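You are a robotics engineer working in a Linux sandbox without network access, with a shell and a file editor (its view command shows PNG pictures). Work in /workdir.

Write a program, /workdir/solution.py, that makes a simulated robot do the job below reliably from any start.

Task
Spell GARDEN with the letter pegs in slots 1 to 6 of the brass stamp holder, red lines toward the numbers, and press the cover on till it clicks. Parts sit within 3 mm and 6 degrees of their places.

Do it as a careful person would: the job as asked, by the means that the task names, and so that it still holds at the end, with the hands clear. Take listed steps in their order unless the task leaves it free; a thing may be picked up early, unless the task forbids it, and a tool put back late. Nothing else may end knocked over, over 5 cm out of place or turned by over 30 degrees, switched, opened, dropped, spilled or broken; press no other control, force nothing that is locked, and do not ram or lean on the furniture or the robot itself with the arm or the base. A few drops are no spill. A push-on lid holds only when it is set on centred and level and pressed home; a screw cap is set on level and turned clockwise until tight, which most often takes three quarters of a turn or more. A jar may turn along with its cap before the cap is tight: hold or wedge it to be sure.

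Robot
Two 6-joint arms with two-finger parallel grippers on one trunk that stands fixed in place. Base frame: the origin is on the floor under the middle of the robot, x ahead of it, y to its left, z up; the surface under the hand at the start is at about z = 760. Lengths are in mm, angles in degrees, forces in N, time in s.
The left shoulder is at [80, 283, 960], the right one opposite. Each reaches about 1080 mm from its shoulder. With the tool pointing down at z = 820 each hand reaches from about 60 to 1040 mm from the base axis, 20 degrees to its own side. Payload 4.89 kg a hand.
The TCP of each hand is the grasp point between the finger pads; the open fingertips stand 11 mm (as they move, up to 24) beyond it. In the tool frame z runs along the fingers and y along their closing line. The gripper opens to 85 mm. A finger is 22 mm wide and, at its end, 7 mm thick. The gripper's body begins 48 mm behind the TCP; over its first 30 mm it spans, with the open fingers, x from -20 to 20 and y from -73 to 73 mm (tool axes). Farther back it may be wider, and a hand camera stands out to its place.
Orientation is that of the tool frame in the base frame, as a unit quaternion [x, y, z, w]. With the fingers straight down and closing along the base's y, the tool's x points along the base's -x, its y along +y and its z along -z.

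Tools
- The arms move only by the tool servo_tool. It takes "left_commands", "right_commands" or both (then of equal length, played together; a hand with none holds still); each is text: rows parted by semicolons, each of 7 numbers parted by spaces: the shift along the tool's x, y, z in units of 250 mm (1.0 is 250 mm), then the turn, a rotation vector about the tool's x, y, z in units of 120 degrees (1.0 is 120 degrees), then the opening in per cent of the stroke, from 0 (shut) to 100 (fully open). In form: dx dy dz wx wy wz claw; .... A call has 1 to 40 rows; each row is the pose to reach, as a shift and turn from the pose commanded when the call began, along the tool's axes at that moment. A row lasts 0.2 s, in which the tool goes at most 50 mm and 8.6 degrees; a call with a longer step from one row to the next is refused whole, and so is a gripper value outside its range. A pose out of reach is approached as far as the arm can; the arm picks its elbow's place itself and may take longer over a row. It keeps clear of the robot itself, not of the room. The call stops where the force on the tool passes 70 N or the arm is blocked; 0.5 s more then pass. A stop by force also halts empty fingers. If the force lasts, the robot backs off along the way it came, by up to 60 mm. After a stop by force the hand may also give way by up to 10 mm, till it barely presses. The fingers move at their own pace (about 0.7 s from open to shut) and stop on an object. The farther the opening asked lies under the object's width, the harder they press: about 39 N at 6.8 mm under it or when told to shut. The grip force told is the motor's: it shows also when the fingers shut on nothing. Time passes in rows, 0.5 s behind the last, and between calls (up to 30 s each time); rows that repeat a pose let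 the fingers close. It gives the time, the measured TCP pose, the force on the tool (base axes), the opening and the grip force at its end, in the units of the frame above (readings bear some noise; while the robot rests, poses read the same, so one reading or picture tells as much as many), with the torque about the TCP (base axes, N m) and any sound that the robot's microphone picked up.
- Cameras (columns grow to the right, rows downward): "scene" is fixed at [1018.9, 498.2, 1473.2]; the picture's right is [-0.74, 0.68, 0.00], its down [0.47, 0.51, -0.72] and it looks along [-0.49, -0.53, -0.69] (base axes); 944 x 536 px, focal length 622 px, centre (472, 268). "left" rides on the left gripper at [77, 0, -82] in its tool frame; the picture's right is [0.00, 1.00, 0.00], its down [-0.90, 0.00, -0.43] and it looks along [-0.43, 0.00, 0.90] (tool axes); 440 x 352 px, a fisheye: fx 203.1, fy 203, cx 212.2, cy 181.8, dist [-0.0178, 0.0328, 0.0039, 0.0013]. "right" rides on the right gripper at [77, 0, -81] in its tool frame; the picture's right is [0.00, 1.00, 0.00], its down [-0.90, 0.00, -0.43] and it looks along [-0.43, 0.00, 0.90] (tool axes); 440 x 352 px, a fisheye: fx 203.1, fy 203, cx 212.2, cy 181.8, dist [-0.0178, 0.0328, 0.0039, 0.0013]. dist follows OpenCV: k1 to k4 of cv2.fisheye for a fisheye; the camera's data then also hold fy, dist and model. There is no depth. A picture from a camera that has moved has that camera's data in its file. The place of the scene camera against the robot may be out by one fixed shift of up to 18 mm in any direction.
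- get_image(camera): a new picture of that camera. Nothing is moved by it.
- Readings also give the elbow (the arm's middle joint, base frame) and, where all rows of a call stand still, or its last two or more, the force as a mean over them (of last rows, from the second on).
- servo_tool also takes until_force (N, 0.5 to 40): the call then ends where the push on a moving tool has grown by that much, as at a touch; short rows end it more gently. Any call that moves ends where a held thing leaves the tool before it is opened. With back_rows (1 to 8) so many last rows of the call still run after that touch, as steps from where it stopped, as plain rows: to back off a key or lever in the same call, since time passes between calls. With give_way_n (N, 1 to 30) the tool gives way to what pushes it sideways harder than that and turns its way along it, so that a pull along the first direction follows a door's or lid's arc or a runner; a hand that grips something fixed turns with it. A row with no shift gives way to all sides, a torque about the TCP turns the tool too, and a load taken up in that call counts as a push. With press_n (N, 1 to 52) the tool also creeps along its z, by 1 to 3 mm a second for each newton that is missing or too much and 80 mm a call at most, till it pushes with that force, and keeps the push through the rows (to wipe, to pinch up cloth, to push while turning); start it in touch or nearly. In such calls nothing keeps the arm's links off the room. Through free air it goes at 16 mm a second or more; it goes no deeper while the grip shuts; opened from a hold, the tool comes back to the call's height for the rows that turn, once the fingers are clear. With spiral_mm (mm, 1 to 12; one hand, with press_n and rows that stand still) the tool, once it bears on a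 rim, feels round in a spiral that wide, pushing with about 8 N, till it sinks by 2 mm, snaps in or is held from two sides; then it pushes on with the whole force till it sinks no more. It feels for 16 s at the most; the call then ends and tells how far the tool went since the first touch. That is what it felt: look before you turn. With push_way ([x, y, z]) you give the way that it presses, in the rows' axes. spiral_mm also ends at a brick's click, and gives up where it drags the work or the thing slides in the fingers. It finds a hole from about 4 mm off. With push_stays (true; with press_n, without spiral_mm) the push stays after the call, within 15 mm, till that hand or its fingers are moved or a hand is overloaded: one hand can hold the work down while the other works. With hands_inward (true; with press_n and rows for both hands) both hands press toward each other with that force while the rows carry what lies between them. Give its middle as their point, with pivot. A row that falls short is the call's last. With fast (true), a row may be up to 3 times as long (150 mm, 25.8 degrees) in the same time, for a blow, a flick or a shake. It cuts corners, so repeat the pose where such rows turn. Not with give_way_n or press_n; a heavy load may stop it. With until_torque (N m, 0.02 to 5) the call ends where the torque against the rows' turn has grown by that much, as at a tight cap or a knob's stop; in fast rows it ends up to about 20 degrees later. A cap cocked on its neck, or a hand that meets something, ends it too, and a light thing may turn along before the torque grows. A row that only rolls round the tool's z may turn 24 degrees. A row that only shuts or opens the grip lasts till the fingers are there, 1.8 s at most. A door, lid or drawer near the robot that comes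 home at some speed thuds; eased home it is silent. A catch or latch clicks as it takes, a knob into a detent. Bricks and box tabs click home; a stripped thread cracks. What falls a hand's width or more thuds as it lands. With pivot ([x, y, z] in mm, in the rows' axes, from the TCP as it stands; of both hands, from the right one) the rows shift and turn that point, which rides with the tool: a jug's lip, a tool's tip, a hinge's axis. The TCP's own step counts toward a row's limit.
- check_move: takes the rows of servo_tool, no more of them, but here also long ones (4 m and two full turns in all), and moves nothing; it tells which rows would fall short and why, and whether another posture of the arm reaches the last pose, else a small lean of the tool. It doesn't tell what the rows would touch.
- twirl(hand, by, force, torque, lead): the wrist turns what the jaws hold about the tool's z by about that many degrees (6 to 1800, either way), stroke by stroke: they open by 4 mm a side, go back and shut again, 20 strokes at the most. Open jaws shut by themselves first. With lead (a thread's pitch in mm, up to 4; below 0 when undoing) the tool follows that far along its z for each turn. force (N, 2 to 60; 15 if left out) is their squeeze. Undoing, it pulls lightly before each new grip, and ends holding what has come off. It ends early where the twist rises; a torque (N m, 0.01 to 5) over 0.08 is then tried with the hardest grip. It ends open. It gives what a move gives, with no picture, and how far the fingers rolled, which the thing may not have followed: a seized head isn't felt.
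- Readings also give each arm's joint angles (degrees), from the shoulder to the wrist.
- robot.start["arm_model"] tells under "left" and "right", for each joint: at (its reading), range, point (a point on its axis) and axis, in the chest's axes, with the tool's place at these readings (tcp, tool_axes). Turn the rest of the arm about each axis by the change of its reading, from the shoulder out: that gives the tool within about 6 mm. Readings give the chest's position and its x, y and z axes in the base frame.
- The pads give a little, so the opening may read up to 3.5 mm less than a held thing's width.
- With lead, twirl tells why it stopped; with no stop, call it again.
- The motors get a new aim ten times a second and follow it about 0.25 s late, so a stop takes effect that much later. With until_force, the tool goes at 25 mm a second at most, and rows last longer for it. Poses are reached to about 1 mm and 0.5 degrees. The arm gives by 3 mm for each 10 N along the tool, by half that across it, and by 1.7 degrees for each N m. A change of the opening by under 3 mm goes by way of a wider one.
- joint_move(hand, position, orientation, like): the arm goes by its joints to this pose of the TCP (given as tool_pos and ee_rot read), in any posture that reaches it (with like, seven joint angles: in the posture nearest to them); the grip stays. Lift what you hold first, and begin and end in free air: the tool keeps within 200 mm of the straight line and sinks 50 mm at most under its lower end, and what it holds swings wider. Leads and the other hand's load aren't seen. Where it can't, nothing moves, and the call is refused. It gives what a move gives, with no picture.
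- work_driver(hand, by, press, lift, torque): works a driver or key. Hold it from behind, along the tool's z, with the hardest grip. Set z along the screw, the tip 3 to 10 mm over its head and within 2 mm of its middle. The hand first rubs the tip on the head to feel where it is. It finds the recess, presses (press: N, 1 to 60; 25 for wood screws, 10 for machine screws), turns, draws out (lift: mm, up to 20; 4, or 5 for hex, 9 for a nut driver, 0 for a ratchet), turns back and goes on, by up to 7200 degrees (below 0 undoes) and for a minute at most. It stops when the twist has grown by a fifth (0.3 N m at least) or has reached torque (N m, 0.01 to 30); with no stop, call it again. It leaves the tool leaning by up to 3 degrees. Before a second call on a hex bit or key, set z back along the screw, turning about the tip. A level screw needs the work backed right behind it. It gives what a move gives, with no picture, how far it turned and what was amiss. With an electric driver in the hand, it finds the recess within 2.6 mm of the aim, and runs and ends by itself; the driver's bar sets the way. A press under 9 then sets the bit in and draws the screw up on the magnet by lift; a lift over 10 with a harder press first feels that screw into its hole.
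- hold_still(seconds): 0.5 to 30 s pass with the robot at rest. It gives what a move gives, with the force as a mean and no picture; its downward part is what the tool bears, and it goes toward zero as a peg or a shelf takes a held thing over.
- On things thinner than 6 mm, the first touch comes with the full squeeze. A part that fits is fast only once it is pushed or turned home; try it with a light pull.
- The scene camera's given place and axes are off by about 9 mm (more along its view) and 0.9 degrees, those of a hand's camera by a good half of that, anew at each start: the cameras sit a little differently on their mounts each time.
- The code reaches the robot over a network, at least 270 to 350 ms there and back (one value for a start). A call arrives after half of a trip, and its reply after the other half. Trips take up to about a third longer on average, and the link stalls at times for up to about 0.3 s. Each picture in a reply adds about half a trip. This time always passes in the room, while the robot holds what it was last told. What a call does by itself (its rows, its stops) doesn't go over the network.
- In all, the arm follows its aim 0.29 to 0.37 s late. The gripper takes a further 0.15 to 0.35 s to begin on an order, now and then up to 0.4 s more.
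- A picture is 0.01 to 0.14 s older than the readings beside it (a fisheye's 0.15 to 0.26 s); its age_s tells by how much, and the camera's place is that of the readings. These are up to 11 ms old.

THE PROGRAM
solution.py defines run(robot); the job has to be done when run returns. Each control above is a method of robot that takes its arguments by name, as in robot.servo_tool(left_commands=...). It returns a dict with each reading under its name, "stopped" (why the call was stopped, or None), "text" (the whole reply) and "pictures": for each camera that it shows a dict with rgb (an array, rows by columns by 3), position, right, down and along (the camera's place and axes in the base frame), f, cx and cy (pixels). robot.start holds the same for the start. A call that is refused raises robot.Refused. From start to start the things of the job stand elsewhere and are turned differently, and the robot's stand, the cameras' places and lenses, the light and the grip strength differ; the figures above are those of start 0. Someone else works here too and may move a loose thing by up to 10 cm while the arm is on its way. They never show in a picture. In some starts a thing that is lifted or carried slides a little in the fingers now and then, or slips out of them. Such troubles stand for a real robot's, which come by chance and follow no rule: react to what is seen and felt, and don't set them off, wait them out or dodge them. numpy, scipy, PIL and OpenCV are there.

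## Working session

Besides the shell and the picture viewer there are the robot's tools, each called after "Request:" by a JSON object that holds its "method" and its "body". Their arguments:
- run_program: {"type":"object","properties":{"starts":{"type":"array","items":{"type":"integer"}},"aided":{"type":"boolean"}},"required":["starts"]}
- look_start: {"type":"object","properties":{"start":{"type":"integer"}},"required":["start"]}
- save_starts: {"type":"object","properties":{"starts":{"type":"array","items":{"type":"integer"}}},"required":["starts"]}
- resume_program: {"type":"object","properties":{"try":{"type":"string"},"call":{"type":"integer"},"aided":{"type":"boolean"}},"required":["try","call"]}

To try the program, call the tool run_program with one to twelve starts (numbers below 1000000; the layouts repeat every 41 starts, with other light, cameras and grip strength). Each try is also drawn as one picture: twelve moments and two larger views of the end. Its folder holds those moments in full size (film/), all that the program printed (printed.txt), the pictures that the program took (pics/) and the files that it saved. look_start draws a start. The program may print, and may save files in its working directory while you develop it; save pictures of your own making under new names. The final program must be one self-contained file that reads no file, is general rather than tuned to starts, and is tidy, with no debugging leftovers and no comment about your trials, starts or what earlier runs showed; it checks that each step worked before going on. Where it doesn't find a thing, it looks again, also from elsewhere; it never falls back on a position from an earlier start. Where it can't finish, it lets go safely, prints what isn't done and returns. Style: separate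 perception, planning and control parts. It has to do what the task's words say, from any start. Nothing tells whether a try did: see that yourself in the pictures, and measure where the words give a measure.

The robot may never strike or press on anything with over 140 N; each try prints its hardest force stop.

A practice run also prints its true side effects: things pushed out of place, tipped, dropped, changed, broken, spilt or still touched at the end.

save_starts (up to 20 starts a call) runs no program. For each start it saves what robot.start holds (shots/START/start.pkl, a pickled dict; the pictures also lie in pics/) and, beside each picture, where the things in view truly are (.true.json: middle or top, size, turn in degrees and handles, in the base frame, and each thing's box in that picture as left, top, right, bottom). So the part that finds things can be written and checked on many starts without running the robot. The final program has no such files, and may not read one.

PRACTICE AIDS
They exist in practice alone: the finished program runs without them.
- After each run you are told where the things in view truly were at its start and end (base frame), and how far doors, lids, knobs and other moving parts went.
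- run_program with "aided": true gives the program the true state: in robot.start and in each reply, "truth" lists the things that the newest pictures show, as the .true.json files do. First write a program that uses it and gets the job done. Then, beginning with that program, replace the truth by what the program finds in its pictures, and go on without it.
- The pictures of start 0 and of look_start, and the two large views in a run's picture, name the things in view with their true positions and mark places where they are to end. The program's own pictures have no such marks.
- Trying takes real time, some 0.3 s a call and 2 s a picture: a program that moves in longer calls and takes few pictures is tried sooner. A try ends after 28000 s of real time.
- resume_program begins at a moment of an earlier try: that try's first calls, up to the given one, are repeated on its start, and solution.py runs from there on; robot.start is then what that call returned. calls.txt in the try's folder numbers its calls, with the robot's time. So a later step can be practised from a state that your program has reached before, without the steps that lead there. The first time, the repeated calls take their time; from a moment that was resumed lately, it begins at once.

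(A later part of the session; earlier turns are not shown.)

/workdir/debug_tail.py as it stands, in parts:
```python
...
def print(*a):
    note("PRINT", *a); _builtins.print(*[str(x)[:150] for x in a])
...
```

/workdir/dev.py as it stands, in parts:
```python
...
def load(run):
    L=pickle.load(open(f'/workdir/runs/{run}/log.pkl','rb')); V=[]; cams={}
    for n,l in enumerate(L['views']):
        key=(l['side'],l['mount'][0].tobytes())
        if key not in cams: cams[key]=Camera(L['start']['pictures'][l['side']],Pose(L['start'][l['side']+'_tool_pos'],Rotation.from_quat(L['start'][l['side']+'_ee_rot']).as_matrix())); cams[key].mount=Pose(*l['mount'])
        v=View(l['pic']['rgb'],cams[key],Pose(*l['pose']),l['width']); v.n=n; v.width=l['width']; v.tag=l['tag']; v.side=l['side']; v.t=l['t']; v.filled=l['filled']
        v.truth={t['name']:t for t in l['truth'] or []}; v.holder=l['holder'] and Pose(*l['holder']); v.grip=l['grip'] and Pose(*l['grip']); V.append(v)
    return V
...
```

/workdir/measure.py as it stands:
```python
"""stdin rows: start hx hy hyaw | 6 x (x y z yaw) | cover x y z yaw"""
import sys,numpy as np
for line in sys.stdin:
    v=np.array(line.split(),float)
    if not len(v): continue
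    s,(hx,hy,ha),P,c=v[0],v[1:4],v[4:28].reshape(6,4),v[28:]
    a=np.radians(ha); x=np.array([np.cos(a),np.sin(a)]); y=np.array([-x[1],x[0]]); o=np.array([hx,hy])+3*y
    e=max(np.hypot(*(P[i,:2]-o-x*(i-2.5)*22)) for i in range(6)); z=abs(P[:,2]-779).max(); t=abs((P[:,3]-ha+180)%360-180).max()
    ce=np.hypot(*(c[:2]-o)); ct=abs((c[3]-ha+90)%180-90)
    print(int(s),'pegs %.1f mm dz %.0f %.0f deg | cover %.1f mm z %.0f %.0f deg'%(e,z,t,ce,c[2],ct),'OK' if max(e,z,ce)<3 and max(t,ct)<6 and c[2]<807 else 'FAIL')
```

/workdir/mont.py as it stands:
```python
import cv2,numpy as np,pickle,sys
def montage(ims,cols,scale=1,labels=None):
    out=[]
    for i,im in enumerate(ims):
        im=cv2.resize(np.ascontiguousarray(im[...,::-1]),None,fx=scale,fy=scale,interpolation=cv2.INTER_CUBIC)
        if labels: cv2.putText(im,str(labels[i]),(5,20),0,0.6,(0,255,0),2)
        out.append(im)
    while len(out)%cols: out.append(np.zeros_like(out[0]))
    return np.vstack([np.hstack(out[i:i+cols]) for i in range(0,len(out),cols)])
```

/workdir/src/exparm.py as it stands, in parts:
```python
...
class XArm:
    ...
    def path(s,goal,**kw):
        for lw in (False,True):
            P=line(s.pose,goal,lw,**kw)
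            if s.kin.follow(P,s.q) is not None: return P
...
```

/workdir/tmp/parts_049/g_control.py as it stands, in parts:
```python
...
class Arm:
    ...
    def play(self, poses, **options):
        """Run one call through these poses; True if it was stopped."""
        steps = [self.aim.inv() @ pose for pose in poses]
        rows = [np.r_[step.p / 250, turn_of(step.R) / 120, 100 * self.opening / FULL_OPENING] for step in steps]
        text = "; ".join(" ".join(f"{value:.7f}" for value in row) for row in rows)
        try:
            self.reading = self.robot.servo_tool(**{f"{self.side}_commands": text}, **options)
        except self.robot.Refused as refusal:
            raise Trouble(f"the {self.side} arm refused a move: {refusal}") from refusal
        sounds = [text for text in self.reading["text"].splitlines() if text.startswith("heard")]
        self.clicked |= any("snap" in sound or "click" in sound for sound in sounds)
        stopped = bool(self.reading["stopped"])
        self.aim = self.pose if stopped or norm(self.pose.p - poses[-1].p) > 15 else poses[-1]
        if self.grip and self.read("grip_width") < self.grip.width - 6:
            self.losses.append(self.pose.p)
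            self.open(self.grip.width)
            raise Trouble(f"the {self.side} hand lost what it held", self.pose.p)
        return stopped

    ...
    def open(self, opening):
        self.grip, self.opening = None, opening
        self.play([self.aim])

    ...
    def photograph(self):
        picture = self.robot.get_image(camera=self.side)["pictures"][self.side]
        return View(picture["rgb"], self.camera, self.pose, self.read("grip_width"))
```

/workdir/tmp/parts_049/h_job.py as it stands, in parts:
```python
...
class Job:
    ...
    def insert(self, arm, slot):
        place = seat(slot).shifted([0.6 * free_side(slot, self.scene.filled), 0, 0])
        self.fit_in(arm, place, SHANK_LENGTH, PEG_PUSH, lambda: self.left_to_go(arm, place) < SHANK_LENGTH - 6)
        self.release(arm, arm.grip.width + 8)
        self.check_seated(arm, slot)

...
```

Request:
{"method": "run_program", "body": {"starts": [1033,1034,1035,1036,1037,1038,1039,1040,2000,2001,2002,2003], "aided": false}}

```text
start 1033: the program ran to its end; ended at 577 s after 217 calls; force stops 0; side effects: none; picture: runs/049_start1033/film.png
truly, at the start (base frame, mm): stamp holder middle [631.0, 106.0, 777.0], turned 36.0 degrees; letter g peg middle [603.0, 475.0, 786.0], turned -48.0 degrees; letter a peg middle [582.0, 344.0, 786.0], turned 28.0 degrees; letter r peg middle [519.0, -181.0, 786.0], turned 71.0 degrees; letter d peg middle [547.0, 511.0, 773.0], turned -11.0 degrees; letter e peg middle [633.0, 288.0, 786.0], turned -37.0 degrees; letter n peg middle [587.0, -240.0, 770.0], turned -117.0 degrees; clear cover middle [698.0, -144.0, 789.0], turned 9.0 degrees; letter b peg middle [560.0, -98.0, 786.0], turned 92.0 degrees; letter t peg middle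 [607.0, 413.0, 786.0], turned -4.0 degrees; first letter board middle [613.0, 382.0, 764.0], turned -88.0 degrees; second letter board middle [615.0, -99.0, 764.0], turned -91.0 degrees; letter s peg middle [672.0, 382.0, 786.0], turned 177.0 degrees
truly, at the end (base frame, mm): stamp holder middle [632.0, 106.0, 777.0], turned 37.0 degrees; letter g peg middle [586.0, 76.0, 779.0], turned 37.0 degrees; letter a peg middle [604.0, 89.0, 779.0], turned 37.0 degrees; letter r peg middle [621.0, 102.0, 779.0], turned 37.0 degrees; letter d peg middle [639.0, 116.0, 779.0], turned 37.0 degrees; letter e peg middle [656.0, 129.0, 779.0], turned 37.0 degrees; letter n peg middle [674.0, 142.0, 779.0], turned 37.0 degrees; clear cover middle [630.0, 109.0, 805.0], turned 37.0 degrees; letter t peg middle [607.0, 413.0, 786.0], turned -4.0 degrees; first letter board middle [613.0, 382.0, 764.0], turned -88.0 degrees; letter s peg middle [672.0, 382.0, 786.0], turned 177.0 degrees; white tag middle [790.0, -460.0, 760.0], turned -96.0 degrees
truly, parts that move: heat tool switch slides from 0 (shut) to 12 (open) mm: 0 at the start, 0 to 0 on the way, 0 at the end
GARDEN is set and the cover has clicked on.

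start 1034: the program ran to its end; ended at 484 s after 188 calls; force stops 0; side effects: none; picture: runs/049_start1034/film.png
truly, at the start (base frame, mm): stamp holder middle [632.0, 140.0, 777.0], turned 13.0 degrees; letter g peg middle [608.0, 326.0, 786.0], turned 77.0 degrees; letter a peg middle [547.0, 429.0, 786.0], turned -19.0 degrees; letter r peg middle [515.0, -41.0, 786.0], turned 99.0 degrees; letter d peg middle [622.0, 362.0, 786.0], turned 0.0 degrees; letter e peg middle [650.0, 445.0, 786.0], turned -120.0 degrees; letter n peg middle [670.0, -21.0, 786.0], turned 108.0 degrees; clear cover middle [657.0, -148.0, 789.0], turned 116.0 degrees; letter b peg middle [559.0, -106.0, 786.0], turned 94.0 degrees; letter t peg middle [633.0, 408.0, 786.0], turned -19.0 degrees; second letter board middle [614.0, -105.0, 764.0], turned -89.0 degrees; first letter board middle [631.0, 376.0, 764.0], turned -103.0 degrees; letter s peg middle [687.0, 361.0, 786.0], turned 162.0 degrees; square acrylic block middle [802.0, -22.0, 770.0], turned -77.0 degrees; long lettering stamp middle [802.0, -22.0, 764.0], turned 103.0 degrees; ink pad lid middle [864.0, -128.0, 766.0], turned -4.0 degrees
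truly, at the end (base frame, mm): stamp holder middle [633.0, 140.0, 777.0], turned 13.0 degrees; letter g peg middle [579.0, 131.0, 779.0], turned 13.0 degrees; letter a peg middle [600.0, 136.0, 779.0], turned 13.0 degrees; letter r peg middle [622.0, 140.0, 779.0], turned 13.0 degrees; letter d peg middle [643.0, 145.0, 779.0], turned 13.0 degrees; letter e peg middle [665.0, 150.0, 779.0], turned 13.0 degrees; letter n peg middle [686.0, 155.0, 779.0], turned 13.0 degrees; clear cover middle [632.0, 143.0, 805.0], turned -167.0 degrees; letter t peg middle [633.0, 408.0, 786.0], turned -19.0 degrees; first letter board middle [631.0, 376.0, 764.0], turned -103.0 degrees; letter s peg middle [687.0, 361.0, 786.0], turned 162.0 degrees; white tag middle [790.0, -460.0, 760.0], turned -96.0 degrees; heat tool switch middle [910.0, -471.0, 820.0], slid to 0.0 (shut 0.0, open 12.0)
truly, parts that move: heat tool switch slides from 0 (shut) to 12 (open) mm: 0 at the start, 0 to 0 on the way, 0 at the end
GARDEN is set and the cover has clicked on.

start 1035: the program ran to its end; ended at 605 s after 229 calls; force stops 0; side effects: none; picture: runs/049_start1035/film.png
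truly, at the start (base frame, mm): stamp holder middle [667.0, -63.0, 777.0], turned -77.0 degrees; letter g peg middle [691.0, 66.0, 778.0], turned -84.0 degrees; letter a peg middle [655.0, 281.0, 786.0], turned -104.0 degrees; letter r peg middle [562.0, -146.0, 770.0], turned 81.0 degrees; letter d peg middle [744.0, 145.0, 778.0], turned 41.0 degrees; letter e peg middle [598.0, 329.0, 770.0], turned 129.0 degrees; letter n peg middle [483.0, -273.0, 773.0], turned -87.0 degrees; clear cover middle [702.0, -352.0, 789.0], turned -7.0 degrees; letter t peg middle [604.0, 201.0, 786.0], turned 10.0 degrees; letter s peg middle [673.0, 186.0, 786.0], turned -169.0 degrees; letter b peg middle [575.0, -290.0, 786.0], turned 93.0 degrees; first letter board middle [617.0, 171.0, 764.0], turned -74.0 degrees; second letter board middle [630.0, -290.0, 764.0], turned -90.0 degrees; square acrylic block middle [802.0, -222.0, 770.0], turned -77.0 degrees; long lettering stamp middle [802.0, -222.0, 764.0], turned 103.0 degrees
truly, at the end (base frame, mm): stamp holder middle [667.0, -64.0, 777.0], turned -77.0 degrees; letter g peg middle [658.0, -10.0, 779.0], turned -77.0 degrees; letter a peg middle [662.0, -31.0, 779.0], turned -77.0 degrees; letter r peg middle [668.0, -53.0, 779.0], turned -77.0 degrees; letter d peg middle [672.0, -74.0, 779.0], turned -78.0 degrees; letter e peg middle [678.0, -96.0, 779.0], turned -77.0 degrees; letter n peg middle [682.0, -117.0, 779.0], turned -77.0 degrees; clear cover middle [670.0, -63.0, 805.0], turned -77.0 degrees; letter b peg middle [575.0, -290.0, 786.0], turned 93.0 degrees; second letter board middle [630.0, -290.0, 764.0], turned -90.0 degrees; white tag middle [790.0, -660.0, 760.0], turned -96.0 degrees; letter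 t peg middle [604.0, 201.0, 786.0], turned 10.0 degrees; letter s peg middle [673.0, 186.0, 786.0], turned -169.0 degrees; first letter board middle [617.0, 171.0, 764.0], turned -74.0 degrees
truly, parts that move: blocks drawer slides from 0 (shut) to 125 (open) mm: 0 at the start, 0 to 0 on the way, 0 at the end; inks drawer slides from 0 (shut) to 125 (open) mm: 0 at the start, 0 to 0 on the way, 0 at the end
GARDEN is set and the cover has clicked on.

start 1036: the program ran to its end; ended at 426 s after 176 calls; force stops 0; side effects: none; picture: runs/049_start1036/film.png
truly, at the start (base frame, mm): stamp holder middle [647.0, 30.0, 777.0], turned -49.0 degrees; letter g peg middle [515.0, 235.0, 778.0], turned 11.0 degrees; letter a peg middle [723.0, 183.0, 786.0], turned -140.0 degrees; letter r peg middle [593.0, -296.0, 786.0], turned -63.0 degrees; letter d peg middle [656.0, 222.0, 786.0], turned 41.0 degrees; letter e peg middle [540.0, 171.0, 786.0], turned 159.0 degrees; letter n peg middle [610.0, -168.0, 786.0], turned -19.0 degrees; clear cover middle [653.0, -304.0, 789.0], turned 82.0 degrees; letter t peg middle [625.0, 302.0, 786.0], turned -6.0 degrees; letter s peg middle [688.0, 268.0, 786.0], turned 175.0 degrees; first letter board middle [630.0, 270.0, 764.0], turned -90.0 degrees; letter b peg middle [550.0, -197.0, 786.0], turned 83.0 degrees; second letter board middle [604.0, -206.0, 764.0], turned -100.0 degrees; square acrylic block middle [802.0, -122.0, 770.0], turned -77.0 degrees; long lettering stamp middle [802.0, -122.0, 764.0], turned 103.0 degrees; pink ledger card middle [866.0, 83.0, 763.0], turned -82.0 degrees
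truly, at the end (base frame, mm): stamp holder middle [646.0, 31.0, 777.0], turned -49.0 degrees; letter g peg middle [612.0, 74.0, 779.0], turned -49.0 degrees; letter a peg middle [627.0, 57.0, 779.0], turned -49.0 degrees; letter r peg middle [641.0, 41.0, 779.0], turned -49.0 degrees; letter d peg middle [656.0, 24.0, 779.0], turned -49.0 degrees; letter e peg middle [670.0, 8.0, 779.0], turned -50.0 degrees; letter n peg middle [684.0, -9.0, 779.0], turned -50.0 degrees; clear cover middle [648.0, 33.0, 805.0], turned 131.0 degrees; letter t peg middle [625.0, 302.0, 786.0], turned -6.0 degrees; first letter board middle [630.0, 270.0, 764.0], turned -90.0 degrees; white tag middle [790.0, -560.0, 760.0], turned -96.0 degrees; letter s peg middle [688.0, 268.0, 786.0], turned 175.0 degrees; letter b peg middle [550.0, -197.0, 786.0], turned 83.0 degrees; second letter board middle [604.0, -206.0, 764.0], turned -100.0 degrees; heat tool switch middle [910.0, -571.0, 820.0], slid to 0.0 (shut 0.0, open 12.0)
truly, parts that move: heat tool switch slides from 0 (shut) to 12 (open) mm: 0 at the start, 0 to 0 on the way, 0 at the end
GARDEN is set and the cover has clicked on.

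start 1037: the program ran to its end; ended at 552 s after 217 calls; force stops 0; side effects: none; picture: runs/049_start1037/film.png
truly, at the start (base frame, mm): stamp holder middle [638.0, 167.0, 777.0], turned 25.0 degrees; letter g peg middle [561.0, 518.0, 773.0], turned -33.0 degrees; letter a peg middle [692.0, 328.0, 786.0], turned -95.0 degrees; letter r peg middle [521.0, -31.0, 786.0], turned 180.0 degrees; letter d peg middle [551.0, 291.0, 786.0], turned 81.0 degrees; letter e peg middle [621.0, 335.0, 786.0], turned 57.0 degrees; letter n peg middle [520.0, -152.0, 786.0], turned 34.0 degrees; clear cover middle [653.0, -188.0, 789.0], turned 103.0 degrees; letter t peg middle [608.0, 401.0, 786.0], turned 0.0 degrees; letter s peg middle [674.0, 374.0, 786.0], turned -179.0 degrees; first letter board middle [617.0, 370.0, 764.0], turned -84.0 degrees; letter b peg middle [563.0, -71.0, 786.0], turned 92.0 degrees; second letter board middle [618.0, -72.0, 764.0], turned -91.0 degrees; square acrylic block middle [802.0, -22.0, 770.0], turned -77.0 degrees; long lettering stamp middle [802.0, -22.0, 764.0], turned 103.0 degrees; ink pad lid middle [864.0, -128.0, 766.0], turned -4.0 degrees
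truly, at the end (base frame, mm): stamp holder middle [638.0, 167.0, 777.0], turned 25.0 degrees; letter g peg middle [587.0, 147.0, 779.0], turned 24.0 degrees; letter a peg middle [607.0, 156.0, 779.0], turned 24.0 degrees; letter r peg middle [627.0, 165.0, 779.0], turned 24.0 degrees; letter d peg middle [647.0, 174.0, 779.0], turned 24.0 degrees; letter e peg middle [667.0, 183.0, 779.0], turned 25.0 degrees; letter n peg middle [687.0, 193.0, 779.0], turned 24.0 degrees; clear cover middle [637.0, 169.0, 805.0], turned 25.0 degrees; letter t peg middle [608.0, 401.0, 786.0], turned 0.0 degrees; first letter board middle [617.0, 370.0, 764.0], turned -84.0 degrees; letter s peg middle [674.0, 374.0, 786.0], turned -179.0 degrees; white tag middle [790.0, -460.0, 760.0], turned -96.0 degrees
truly, parts that move: heat tool switch slides from 0 (shut) to 12 (open) mm: 0 at the start, 0 to 0 on the way, 0 at the end
set_letter: the left hand lost what it held
set_letter: the left hand lost what it held
GARDEN is set and the cover has clicked on.

start 1038: the program ran to its end; ended at 650 s after 270 calls; force stops 0; side effects: none; picture: runs/049_start1038/film.png
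truly, at the start (base frame, mm): stamp holder middle [624.0, 72.0, 777.0], turned -28.0 degrees; letter g peg middle [716.0, 244.0, 786.0], turned -67.0 degrees; letter a peg middle [477.0, 305.0, 770.0], turned -4.0 degrees; letter r peg middle [534.0, -107.0, 786.0], turned -146.0 degrees; letter d peg middle [569.0, 299.0, 786.0], turned -169.0 degrees; letter e peg middle [555.0, 471.0, 770.0], turned 78.0 degrees; letter n peg middle [649.0, -92.0, 786.0], turned -165.0 degrees; clear cover middle [651.0, -237.0, 789.0], turned 111.0 degrees; letter b peg middle [569.0, -156.0, 786.0], turned 96.0 degrees; second letter board middle [624.0, -154.0, 764.0], turned -87.0 degrees; letter t peg middle [621.0, 348.0, 786.0], turned -2.0 degrees; letter s peg middle [686.0, 319.0, 786.0], turned 179.0 degrees; first letter board middle [628.0, 316.0, 764.0], turned -86.0 degrees; square acrylic block middle [802.0, -72.0, 770.0], turned -77.0 degrees; long lettering stamp middle [802.0, -72.0, 764.0], turned 103.0 degrees; ink pad lid middle [864.0, -178.0, 766.0], turned -4.0 degrees
truly, at the end (base frame, mm): stamp holder middle [624.0, 72.0, 777.0], turned -28.0 degrees; letter g peg middle [577.0, 101.0, 779.0], turned -28.0 degrees; letter a peg middle [597.0, 90.0, 779.0], turned -28.0 degrees; letter r peg middle [616.0, 80.0, 779.0], turned -28.0 degrees; letter d peg middle [635.0, 70.0, 779.0], turned -28.0 degrees; letter e peg middle [655.0, 60.0, 779.0], turned -28.0 degrees; letter n peg middle [674.0, 49.0, 779.0], turned -28.0 degrees; clear cover middle [625.0, 75.0, 805.0], turned 152.0 degrees; letter t peg middle [621.0, 348.0, 786.0], turned -2.0 degrees; first letter board middle [628.0, 316.0, 764.0], turned -86.0 degrees; letter s peg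 middle [686.0, 319.0, 786.0], turned 179.0 degrees; white tag middle [790.0, -510.0, 760.0], turned -96.0 degrees; letter b peg middle [569.0, -156.0, 786.0], turned 96.0 degrees; heat tool switch middle [910.0, -521.0, 820.0], slid to 0.0 (shut 0.0, open 12.0)
truly, parts that move: heat tool switch slides from 0 (shut) to 12 (open) mm: 0 at the start, 0 to 0 on the way, 0 at the end
set_letter: the way into the holder is not free
set_letter: the right hand lost what it held
set_letter: the right hand lost what it held
GARDEN is set and the cover has clicked on.

start 1039: the program ran to its end; ended at 613 s after 236 calls; force stops 0; side effects: none; picture: runs/049_start1039/film.png
truly, at the start (base frame, mm): stamp holder middle [636.0, -61.0, 777.0], turned -145.0 degrees; letter g peg middle [701.0, 45.0, 770.0], turned -93.0 degrees; letter a peg middle [552.0, 215.0, 786.0], turned 72.0 degrees; letter r peg middle [521.0, -229.0, 786.0], turned 163.0 degrees; letter d peg middle [664.0, 57.0, 778.0], turned 6.0 degrees; letter e peg middle [763.0, 201.0, 772.0], turned 0.0 degrees; letter n peg middle [519.0, -331.0, 786.0], turned -145.0 degrees; clear cover middle [650.0, -381.0, 789.0], turned 66.0 degrees; letter t peg middle [620.0, 216.0, 786.0], turned -3.0 degrees; letter b peg middle [535.0, -275.0, 786.0], turned 94.0 degrees; letter s peg middle [684.0, 185.0, 786.0], turned 178.0 degrees; second letter board middle [590.0, -274.0, 764.0], turned -89.0 degrees; first letter board middle [626.0, 184.0, 764.0], turned -87.0 degrees; square acrylic block middle [802.0, -222.0, 770.0], turned -77.0 degrees; long lettering stamp middle [802.0, -222.0, 764.0], turned 103.0 degrees; ink pad lid middle [864.0, -328.0, 766.0], turned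 -4.0 degrees
truly, at the end (base frame, mm): stamp holder middle [636.0, -61.0, 777.0], turned -145.0 degrees; letter g peg middle [683.0, -32.0, 779.0], turned -145.0 degrees; letter a peg middle [665.0, -45.0, 779.0], turned -145.0 degrees; letter r peg middle [647.0, -58.0, 779.0], turned -144.0 degrees; letter d peg middle [629.0, -70.0, 779.0], turned -145.0 degrees; letter e peg middle [611.0, -83.0, 779.0], turned -144.0 degrees; letter n peg middle [593.0, -96.0, 779.0], turned -145.0 degrees; clear cover middle [638.0, -64.0, 805.0], turned 35.0 degrees; letter b peg middle [535.0, -275.0, 786.0], turned 94.0 degrees; second letter board middle [590.0, -274.0, 764.0], turned -89.0 degrees; letter t peg middle [620.0, 216.0, 786.0], turned -3.0 degrees; first letter board middle [626.0, 184.0, 764.0], turned -87.0 degrees; letter s peg middle [684.0, 185.0, 786.0], turned 178.0 degrees
set_letter: the peg is not where it was
GARDEN is set and the cover has clicked on.

start 1040: the program ran to its end; ended at 616 s after 237 calls; force stops 0; side effects: none; picture: runs/049_start1040/film.png
truly, at the start (base frame, mm): stamp holder middle [625.0, 8.0, 777.0], turned -165.0 degrees; letter g peg middle [610.0, 205.0, 786.0], turned 59.0 degrees; letter a peg middle [537.0, 204.0, 786.0], turned -106.0 degrees; letter r peg middle [593.0, -53.0, 770.0], turned -64.0 degrees; letter d peg middle [554.0, 341.0, 786.0], turned 111.0 degrees; letter e peg middle [665.0, 378.0, 786.0], turned -95.0 degrees; letter n peg middle [671.0, -50.0, 770.0], turned 100.0 degrees; clear cover middle [652.0, -304.0, 789.0], turned -61.0 degrees; letter b peg middle [562.0, -186.0, 786.0], turned 91.0 degrees; second letter board middle [617.0, -188.0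, 764.0], turned -92.0 degrees; letter t peg middle [595.0, 313.0, 786.0], turned -4.0 degrees; square acrylic block middle [802.0, -122.0, 770.0], turned -77.0 degrees; long lettering stamp middle [802.0, -122.0, 764.0], turned 103.0 degrees; ink pad lid middle [864.0, -228.0, 766.0], turned -4.0 degrees; letter s peg middle [659.0, 281.0, 786.0], turned 177.0 degrees; first letter board middle [601.0, 281.0, 764.0], turned -88.0 degrees
truly, at the end (base frame, mm): stamp holder middle [624.0, 8.0, 777.0], turned -165.0 degrees; letter g peg middle [678.0, 19.0, 779.0], turned -165.0 degrees; letter a peg middle [657.0, 14.0, 779.0], turned -164.0 degrees; letter r peg middle [635.0, 8.0, 779.0], turned -164.0 degrees; letter d peg middle [614.0, 2.0, 779.0], turned -164.0 degrees; letter e peg middle [593.0, -4.0, 779.0], turned -165.0 degrees; letter n peg middle [572.0, -10.0, 779.0], turned -165.0 degrees; clear cover middle [625.0, 5.0, 805.0], turned 15.0 degrees; letter t peg middle [595.0, 313.0, 786.0], turned -4.0 degrees; first letter board middle [601.0, 281.0, 764.0], turned -88.0 degrees; letter s peg middle [659.0, 281.0, 786.0], turned 177.0 degrees; white tag middle [790.0, -560.0, 760.0], turned -96.0 degrees; letter b peg middle [562.0, -186.0, 786.0], turned 91.0 degrees; second letter board middle [617.0, -188.0, 764.0], turned -92.0 degrees
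truly, parts that move: heat tool switch slides from 0 (shut) to 12 (open) mm: 0 at the start, 0 to 0 on the way, 0 at the end
GARDEN is set and the cover has clicked on.

start 2000: the program ran to its end; ended at 472 s after 187 calls; force stops 0; side effects: none; picture: runs/049_start2000/film.png
truly, at the start (base frame, mm): stamp holder middle [694.0, 20.0, 777.0], turned -63.0 degrees; letter g peg middle [600.0, 414.0, 773.0], turned 2.0 degrees; letter a peg middle [597.0, 216.0, 786.0], turned 86.0 degrees; letter r peg middle [699.0, -145.0, 786.0], turned -72.0 degrees; letter d peg middle [764.0, 155.0, 778.0], turned 61.0 degrees; letter e peg middle [794.0, 307.0, 778.0], turned -73.0 degrees; letter n peg middle [657.0, -300.0, 786.0], turned 105.0 degrees; clear cover middle [710.0, -263.0, 789.0], turned -93.0 degrees; letter b peg middle [611.0, -211.0, 786.0], turned 87.0 degrees; second letter board middle [665.0, -216.0, 764.0], turned -96.0 degrees; letter t peg middle [675.0, 311.0, 786.0], turned -1.0 degrees; first letter board middle [683.0, 280.0, 764.0], turned -85.0 degrees; letter s peg middle [741.0, 283.0, 786.0], turned -180.0 degrees; square acrylic block middle [852.0, -122.0, 770.0], turned -77.0 degrees; long lettering stamp middle [852.0, -122.0, 764.0], turned 103.0 degrees
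truly, at the end (base frame, mm): stamp holder middle [694.0, 20.0, 777.0], turned -63.0 degrees; letter g peg middle [672.0, 70.0, 779.0], turned -63.0 degrees; letter a peg middle [682.0, 51.0, 779.0], turned -63.0 degrees; letter r peg middle [692.0, 31.0, 779.0], turned -63.0 degrees; letter d peg middle [702.0, 11.0, 779.0], turned -63.0 degrees; letter e peg middle [712.0, -8.0, 779.0], turned -64.0 degrees; letter n peg middle [722.0, -27.0, 779.0], turned -64.0 degrees; clear cover middle [697.0, 22.0, 805.0], turned -63.0 degrees; letter t peg middle [675.0, 311.0, 786.0], turned -1.0 degrees; first letter board middle [683.0, 280.0, 764.0], turned -85.0 degrees; letter b peg middle [611.0, -211.0, 786.0], turned 87.0 degrees; letter s peg middle [741.0, 283.0, 786.0], turned -180.0 degrees; white tag middle [840.0, -560.0, 760.0], turned -96.0 degrees; second letter board middle [665.0, -216.0, 764.0], turned -96.0 degrees
truly, parts that move: heat tool switch slides from 0 (shut) to 12 (open) mm: 0 at the start, 0 to 0 on the way, 0 at the end
GARDEN is set and the cover has clicked on.

start 2001: the program ran to its end; ended at 640 s after 246 calls; force stops 0; side effects: none; picture: runs/049_start2001/film.png
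truly, at the start (base frame, mm): stamp holder middle [652.0, 79.0, 777.0], turned -33.0 degrees; letter g peg middle [554.0, 249.0, 786.0], turned -10.0 degrees; letter a peg middle [530.0, 346.0, 786.0], turned -177.0 degrees; letter r peg middle [625.0, -301.0, 770.0], turned -102.0 degrees; letter d peg middle [646.0, 403.0, 786.0], turned -1.0 degrees; letter e peg middle [750.0, 361.0, 771.0], turned 180.0 degrees; letter n peg middle [624.0, -50.0, 786.0], turned 172.0 degrees; clear cover middle [570.0, -195.0, 789.0], turned 174.0 degrees; letter b peg middle [575.0, -140.0, 786.0], turned 93.0 degrees; second letter board middle [630.0, -140.0, 764.0], turned -90.0 degrees; letter t peg middle [614.0, 354.0, 786.0], turned -13.0 degrees; first letter board middle [615.0, 321.0, 764.0], turned -97.0 degrees; letter s peg middle [672.0, 312.0, 786.0], turned 168.0 degrees; square acrylic block middle [802.0, -72.0, 770.0], turned -77.0 degrees; long lettering stamp middle [802.0, -72.0, 764.0], turned 103.0 degrees; ink pad lid middle [864.0, -178.0, 766.0], turned -4.0 degrees
truly, at the end (base frame, mm): stamp holder middle [652.0, 79.0, 777.0], turned -33.0 degrees; letter g peg middle [608.0, 112.0, 779.0], turned -33.0 degrees; letter a peg middle [626.0, 100.0, 779.0], turned -33.0 degrees; letter r peg middle [645.0, 88.0, 779.0], turned -33.0 degrees; letter d peg middle [663.0, 76.0, 779.0], turned -34.0 degrees; letter e peg middle [681.0, 64.0, 779.0], turned -33.0 degrees; letter n peg middle [700.0, 52.0, 779.0], turned -33.0 degrees; clear cover middle [654.0, 82.0, 805.0], turned 147.0 degrees; letter t peg middle [614.0, 354.0, 786.0], turned -13.0 degrees; first letter board middle [615.0, 321.0, 764.0], turned -97.0 degrees; letter s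 peg middle [672.0, 312.0, 786.0], turned 168.0 degrees; white tag middle [790.0, -510.0, 760.0], turned -96.0 degrees; letter b peg middle [575.0, -140.0, 786.0], turned 93.0 degrees
truly, parts that move: heat tool switch slides from 0 (shut) to 12 (open) mm: 0 at the start, 0 to 0 on the way, 0 at the end
GARDEN is set and the cover has clicked on.

start 2002: the program ran to its end; ended at 403 s after 168 calls; force stops 0; side effects: none; picture: runs/049_start2002/film.png
truly, at the start (base frame, mm): stamp holder middle [675.0, 147.0, 777.0], turned -83.0 degrees; letter g peg middle [578.0, 276.0, 786.0], turned 108.0 degrees; letter a peg middle [589.0, 343.0, 786.0], turned 131.0 degrees; letter r peg middle [575.0, 6.0, 786.0], turned -97.0 degrees; letter d peg middle [729.0, 457.0, 786.0], turned -160.0 degrees; letter e peg middle [656.0, 287.0, 786.0], turned -179.0 degrees; letter n peg middle [728.0, -118.0, 786.0], turned 146.0 degrees; clear cover middle [568.0, -203.0, 789.0], turned 123.0 degrees; letter b peg middle [575.0, -90.0, 786.0], turned 93.0 degrees; second letter board middle [630.0, -90.0, 764.0], turned -90.0 degrees; letter t peg middle [626.0, 402.0, 786.0], turned -10.0 degrees; letter s peg middle [687.0, 364.0, 786.0], turned 171.0 degrees; first letter board middle [629.0, 370.0, 764.0], turned -94.0 degrees; square acrylic block middle [802.0, -22.0, 770.0], turned -77.0 degrees; long lettering stamp middle [802.0, -22.0, 764.0], turned 103.0 degrees; ink pad lid middle [864.0, -128.0, 766.0], turned -4.0 degrees
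truly, at the end (base frame, mm): stamp holder middle [675.0, 147.0, 777.0], turned -83.0 degrees; letter g peg middle [672.0, 202.0, 779.0], turned -83.0 degrees; letter a peg middle [675.0, 180.0, 779.0], turned -83.0 degrees; letter r peg middle [677.0, 158.0, 779.0], turned -83.0 degrees; letter d peg middle [680.0, 137.0, 779.0], turned -83.0 degrees; letter e peg middle [682.0, 115.0, 779.0], turned -84.0 degrees; letter n peg middle [684.0, 93.0, 779.0], turned -84.0 degrees; clear cover middle [678.0, 147.0, 805.0], turned 97.0 degrees; letter t peg middle [626.0, 402.0, 786.0], turned -10.0 degrees; first letter board middle [629.0, 370.0, 764.0], turned -94.0 degrees; letter s peg middle [687.0, 364.0, 786.0], turned 171.0 degrees; white tag middle [790.0, -460.0, 760.0], turned -96.0 degrees
truly, parts that move: heat tool switch slides from 0 (shut) to 12 (open) mm: 0 at the start, 0 to 0 on the way, 0 at the end
GARDEN is set and the cover has clicked on.

start 2003: the program ran to its end; ended at 385 s after 166 calls; force stops 0; side effects: none; picture: runs/049_start2003/film.png
truly, at the start (base frame, mm): stamp holder middle [625.0, 6.0, 777.0], turned -172.0 degrees; letter g peg middle [519.0, 232.0, 786.0], turned 124.0 degrees; letter a peg middle [529.0, 349.0, 786.0], turned -5.0 degrees; letter r peg middle [607.0, -122.0, 786.0], turned -166.0 degrees; letter d peg middle [703.0, 217.0, 786.0], turned -178.0 degrees; letter e peg middle [568.0, 300.0, 786.0], turned 57.0 degrees; letter n peg middle [533.0, -246.0, 786.0], turned 66.0 degrees; clear cover middle [682.0, -146.0, 789.0], turned 104.0 degrees; letter b peg middle [572.0, -194.0, 786.0], turned 92.0 degrees; letter t peg middle [622.0, 349.0, 786.0], turned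 -14.0 degrees; second letter board middle [627.0, -195.0, 764.0], turned -91.0 degrees; first letter board middle [623.0, 317.0, 764.0], turned -98.0 degrees; letter s peg middle [680.0, 307.0, 786.0], turned 167.0 degrees; square acrylic block middle [802.0, -122.0, 770.0], turned -77.0 degrees; long lettering stamp middle [802.0, -122.0, 764.0], turned 103.0 degrees
truly, at the end (base frame, mm): stamp holder middle [625.0, 6.0, 777.0], turned -172.0 degrees; letter g peg middle [680.0, 11.0, 779.0], turned -173.0 degrees; letter a peg middle [658.0, 8.0, 779.0], turned -172.0 degrees; letter r peg middle [636.0, 5.0, 779.0], turned -171.0 degrees; letter d peg middle [614.0, 1.0, 779.0], turned -172.0 degrees; letter e peg middle [592.0, -2.0, 779.0], turned -172.0 degrees; letter n peg middle [571.0, -5.0, 779.0], turned -172.0 degrees; clear cover middle [625.0, 3.0, 805.0], turned -172.0 degrees; letter t peg middle [622.0, 349.0, 786.0], turned -14.0 degrees; first letter board middle [623.0, 317.0, 764.0], turned -98.0 degrees; letter s peg middle [680.0, 307.0, 786.0], turned 167.0 degrees; white tag middle [790.0, -560.0, 760.0], turned -96.0 degrees; letter b peg middle [572.0, -194.0, 786.0], turned 92.0 degrees; second letter board middle [627.0, -195.0, 764.0], turned -91.0 degrees; heat tool switch middle [910.0, -571.0, 820.0], slid to 0.0 (shut 0.0, open 12.0)
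truly, parts that move: heat tool switch slides from 0 (shut) to 12 (open) mm: 0 at the start, 0 to 0 on the way, 0 at the end
GARDEN is set and the cover has clicked on.
```

```bash
cd /workdir; python measure.py <<'E'
1033 632 106 37 586 76 779 37 604 89 779 37 621 102 779 37 639 116 779 37 656 129 779 37 674 142 779 37 630 109 805 37
1034 633 140 13 579 131 779 13 600 136 779 13 622 140 779 13 643 145 779 13 665 150 779 13 686 155 779 13 632 143 805 -167
1035 667 -64 -77 658 -10 779 -77 662 -31 779 -77 668 -53 779 -77 672 -74 779 -78 678 -96 779 -77 682 -117 779 -77 670 -63 805 -77
1036 646 31 -49 612 74 779 -49 627 57 779 -49 641 41 779 -49 656 24 779 -49 670 8 779 -50 684 -9 779 -50 648 33 805 131
1037 638 167 25 587 147 779 24 607 156 779 24 627 165 779 24 647 174 779 24 667 183 779 25 687 193 779 24 637 169 805 25
1038 624 72 -28 577 101 779 -28 597 90 779 -28 616 80 779 -28 635 70 779 -28 655 60 779 -28 674 49 779 -28 625 75 805 152
1039 636 -61 -145 683 -32 779 -145 665 -45 779 -145 647 -58 779 -144 629 -70 779 -145 611 -83 779 -144 593 -96 779 -145 638 -64 805 35
1040 624 8 -165 678 19 779 -165 657 14 779 -164 635 8 779 -164 614 2 779 -164 593 -4 779 -165 572 -10 779 -165 625 5 805 15
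2000 694 20 -63 672 70 779 -63 682 51 779 -63 692 31 779 -63 702 11 779 -63 712 -8 779 -64 722 -27 779 -64 697 22 805 -63
2001 652 79 -33 608 112 779 -33 626 100 779 -33 645 88 779 -33 663 76 779 -34 681 64 779 -33 700 52 779 -33 654 82 805 147
2002 675 147 -83 672 202 779 -83 675 180 779 -83 677 158 779 -83 680 137 779 -83 682 115 779 -84 684 93 779 -84 678 147 805 97
2003 625 6 -172 680 11 779 -173 658 8 779 -172 636 5 779 -171 614 1 779 -172 592 -2 779 -172 571 -5 779 -172 625 3 805 -172
E
ls runs/049_start1038 runs/049_start1038/film; ls runs/049_start1038/pics | wc -l; ls runs/049_start1038/pics | head -200 | tr '\n' ' '; df -h /workdir | tail -1
```

```text
1033 pegs 1.0 mm dz 0 0 deg | cover 0.6 mm z 805 0 deg OK
1034 pegs 0.6 mm dz 0 0 deg | cover 0.3 mm z 805 0 deg OK
1035 pegs 0.8 mm dz 0 1 deg | cover 0.3 mm z 805 0 deg OK
1036 pegs 1.0 mm dz 0 1 deg | cover 0.3 mm z 805 0 deg OK
1037 pegs 0.8 mm dz 0 1 deg | cover 0.8 mm z 805 0 deg OK
1038 pegs 1.0 mm dz 0 0 deg | cover 0.5 mm z 805 0 deg OK
1039 pegs 1.0 mm dz 0 1 deg | cover 0.6 mm z 805 0 deg OK
1040 pegs 0.9 mm dz 0 1 deg | cover 0.2 mm z 805 0 deg OK
2000 pegs 0.7 mm dz 0 1 deg | cover 0.7 mm z 805 0 deg OK
2001 pegs 0.8 mm dz 0 1 deg | cover 0.6 mm z 805 0 deg OK
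2002 pegs 1.1 mm dz 0 1 deg | cover 0.4 mm z 805 0 deg OK
2003 pegs 0.9 mm dz 0 1 deg | cover 0.4 mm z 805 0 deg OK
runs/049_start1038:
calls.txt
film
film.png
pics
printed.txt
solution.py

runs/049_start1038/film:
00_0s.png
01_27s.png
02_53s.png
03_81s.png
04_131s.png
05_169s.png
06_215s.png
07_269s.png
08_338s.png
09_428s.png
10_539s.png
11_650s.png
184
000_left.json 000_left.png 000_right.json 000_right.png 000_scene.json 000_scene.png 004_left.json 004_left.png 006_left.json 006_left.png 009_left.json 009_left.png 011_left.json 011_left.png 014_left.json 014_left.png 016_left.json 016_left.png 019_left.json 019_left.png 023_left.json 023_left.png 026_left.json 026_left.png 028_left.json 028_left.png 031_left.json 031_left.png 033_left.json 033_left.png 036_left.json 036_left.png 038_left.json 038_left.png 042_right.json 042_right.png 045_right.json 045_right.png 047_right.json 047_right.png 050_right.json 050_right.png 052_right.json 052_right.png 055_right.json 055_right.png 059_right.json 059_right.png 062_right.json 062_right.png 064_right.json 064_right.png 067_right.json 067_right.png 069_right.json 069_right.png 073_left.json 073_left.png 078_left.json 078_left.png 081_left.json 081_left.png 083_left.json 083_left.png 085_left.json 085_left.png 088_left.json 088_left.png 090_left.json 090_left.png 092_left.json 092_left.png 095_left.json 095_left.png 097_left.json 097_left.png 099_left.json 099_left.png 102_left.json 102_left.png 104_left.json 104_left.png 111_left.json 111_left.png 113_left.json 113_left.png 116_left.json 116_left.png 121_right.json 121_right.png 126_right.json 126_right.png 128_right.json 128_right.png 134_right.json 134_right.png 140_left.json 140_left.png 142_left.json 142_left.png 144_left.json 144_left.png 147_left.json 147_left.png 149_left.json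 149_left.png 151_left.json 151_left.png 156_right.json 156_right.png 168_right.json 168_right.png 172_right.json 172_right.png 175_right.json 175_right.png 180_right.json 180_right.png 183_right.json 183_right.png 190_right.json 190_right.png 192_right.json 192_right.png 194_right.json 194_right.png 197_right.json 197_right.png 201_right.json 201_right.png 203_right.json 203_right.png 209_right.json 209_right.png 212_right.json 212_right.png 220_left.json 220_left.png 222_left.json 222_left.png 224_left.json 224_left.png 227_left.json 227_left.png 233_left.json 233_left.png 235_left.json 235_left.png 240_left.json 240_left.png 244_left.json 244_left.png 255_left.json 255_left.png 260_left.json 260_left.png 262_left.json 262_left.png 268_left.json 268_left.png 271_right.json 271_right.png 276_right.json 276_right.png 279_right.json 279_right.png 284_right.json 284_right.png 287_right.json 287_right.png 290_right.json 290_right.png 292_right.json 292_right.png 295_right.json 295_right.png 297_right.json 297_right.png 300_right.json 300_right.png 304_right.json 304_right.png 307_right.json 307_right.png /dev/vda        252G   11G   71G  14% /
```

View /workdir/runs/049_start1038/film.png

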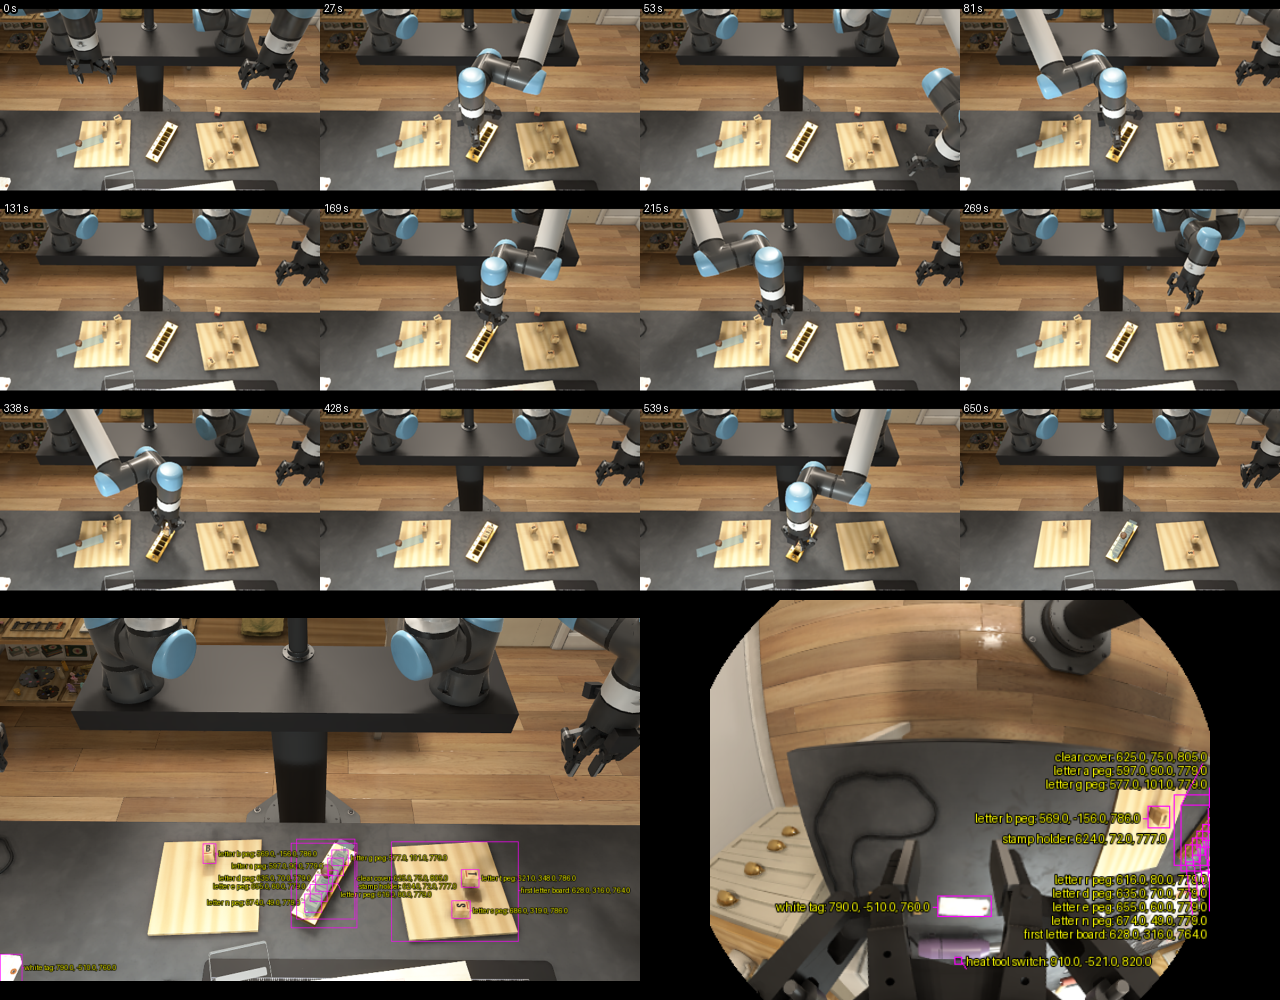

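```bash
cd /workdir; cat > tmp/q3.py <<'E'
import sys,glob,cv2,json
sys.path.insert(0,'/workdir')
from mont import montage
run=sys.argv[1]; lo,hi=int(sys.argv[2]),int(sys.argv[3])
fs=[f for f in sorted(glob.glob(f'runs/{run}/pics/*.png')) if lo<=int(f.split('/')[-1][:3])<=hi]
ims=[cv2.imread(f)[...,::-1].copy() for f in fs]
cv2.imwrite('tmp/a.png',montage(ims,4,labels=[f.split('/')[-1][:-4] for f in fs]))
for f in fs: print(f.split('/')[-1],[round(x) for x in json.load(open(f[:-3]+'json'))['position']])
E
python tmp/q3.py 049_start1038 156 212; sed -n 118,185p runs/049_start1038/calls.txt | tr '\n' ';' | sed 's/servo_tool/m/g; s/get_image/PIC/g'
```

```text
156_right.png [323, 342, 877]
168_right.png [657, 124, 923]
172_right.png [666, 52, 950]
175_right.png [666, 52, 915]
180_right.png [666, 52, 923]
183_right.png [468, -153, 925]
190_right.png [495, -69, 1001]
192_right.png [617, -9, 1002]
194_right.png [495, 51, 1003]
197_right.png [517, -134, 923]
201_right.png [686, 42, 950]
203_right.png [685, 42, 915]
209_right.png [685, 41, 923]
212_right.png [490, 282, 925]
118 268.6 s m;119 268.9 s PIC;120 273.6 s m;121 273.9 s PIC;122 278.9 s m;123 279.2 s PIC;124 283.9 s m;125 289.1 s m;126 291.0 s m;127 291.3 s PIC;128 296.1 s m;129 297.6 s m;130 303.7 s m;131 306.8 s m;132 311.6 s m;133 313.2 s m;134 315.9 s m;135 321.1 s m;136 325.5 s m;137 325.8 s PIC;138 329.3 s m;139 330.9 s m;140 334.7 s m;141 334.9 s PIC;142 338.2 s m;143 338.5 s PIC;144 340.1 s m;145 343.5 s m;146 345.5 s m;147 347.3 s m;148 347.6 s PIC;149 353.1 s m;150 354.7 s m;151 355.0 s PIC;152 358.1 s m;153 359.7 s m;154 363.6 s m;155 365.0 s m;156 368.8 s m;157 369.0 s PIC;158 371.2 s m;159 371.5 s PIC;160 373.7 s m;161 373.9 s PIC;162 381.8 s m;163 382.1 s PIC;164 385.2 s m;165 387.0 s m;166 392.1 s m;167 392.4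 s PIC;168 395.6 s m;169 395.9 s PIC;170 397.7 s m;171 401.4 s m;172 402.9 s m;173 404.7 s m;174 405.0 s PIC;175 410.9 s m;176 412.9 s m;177 413.2 s PIC;178 416.3 s m;179 418.1 s m;180 421.7 s m;181 423.3 s m;182 428.4 s m;183 431.6 s m;184 431.9 s PIC;185 434.1 s m;
```

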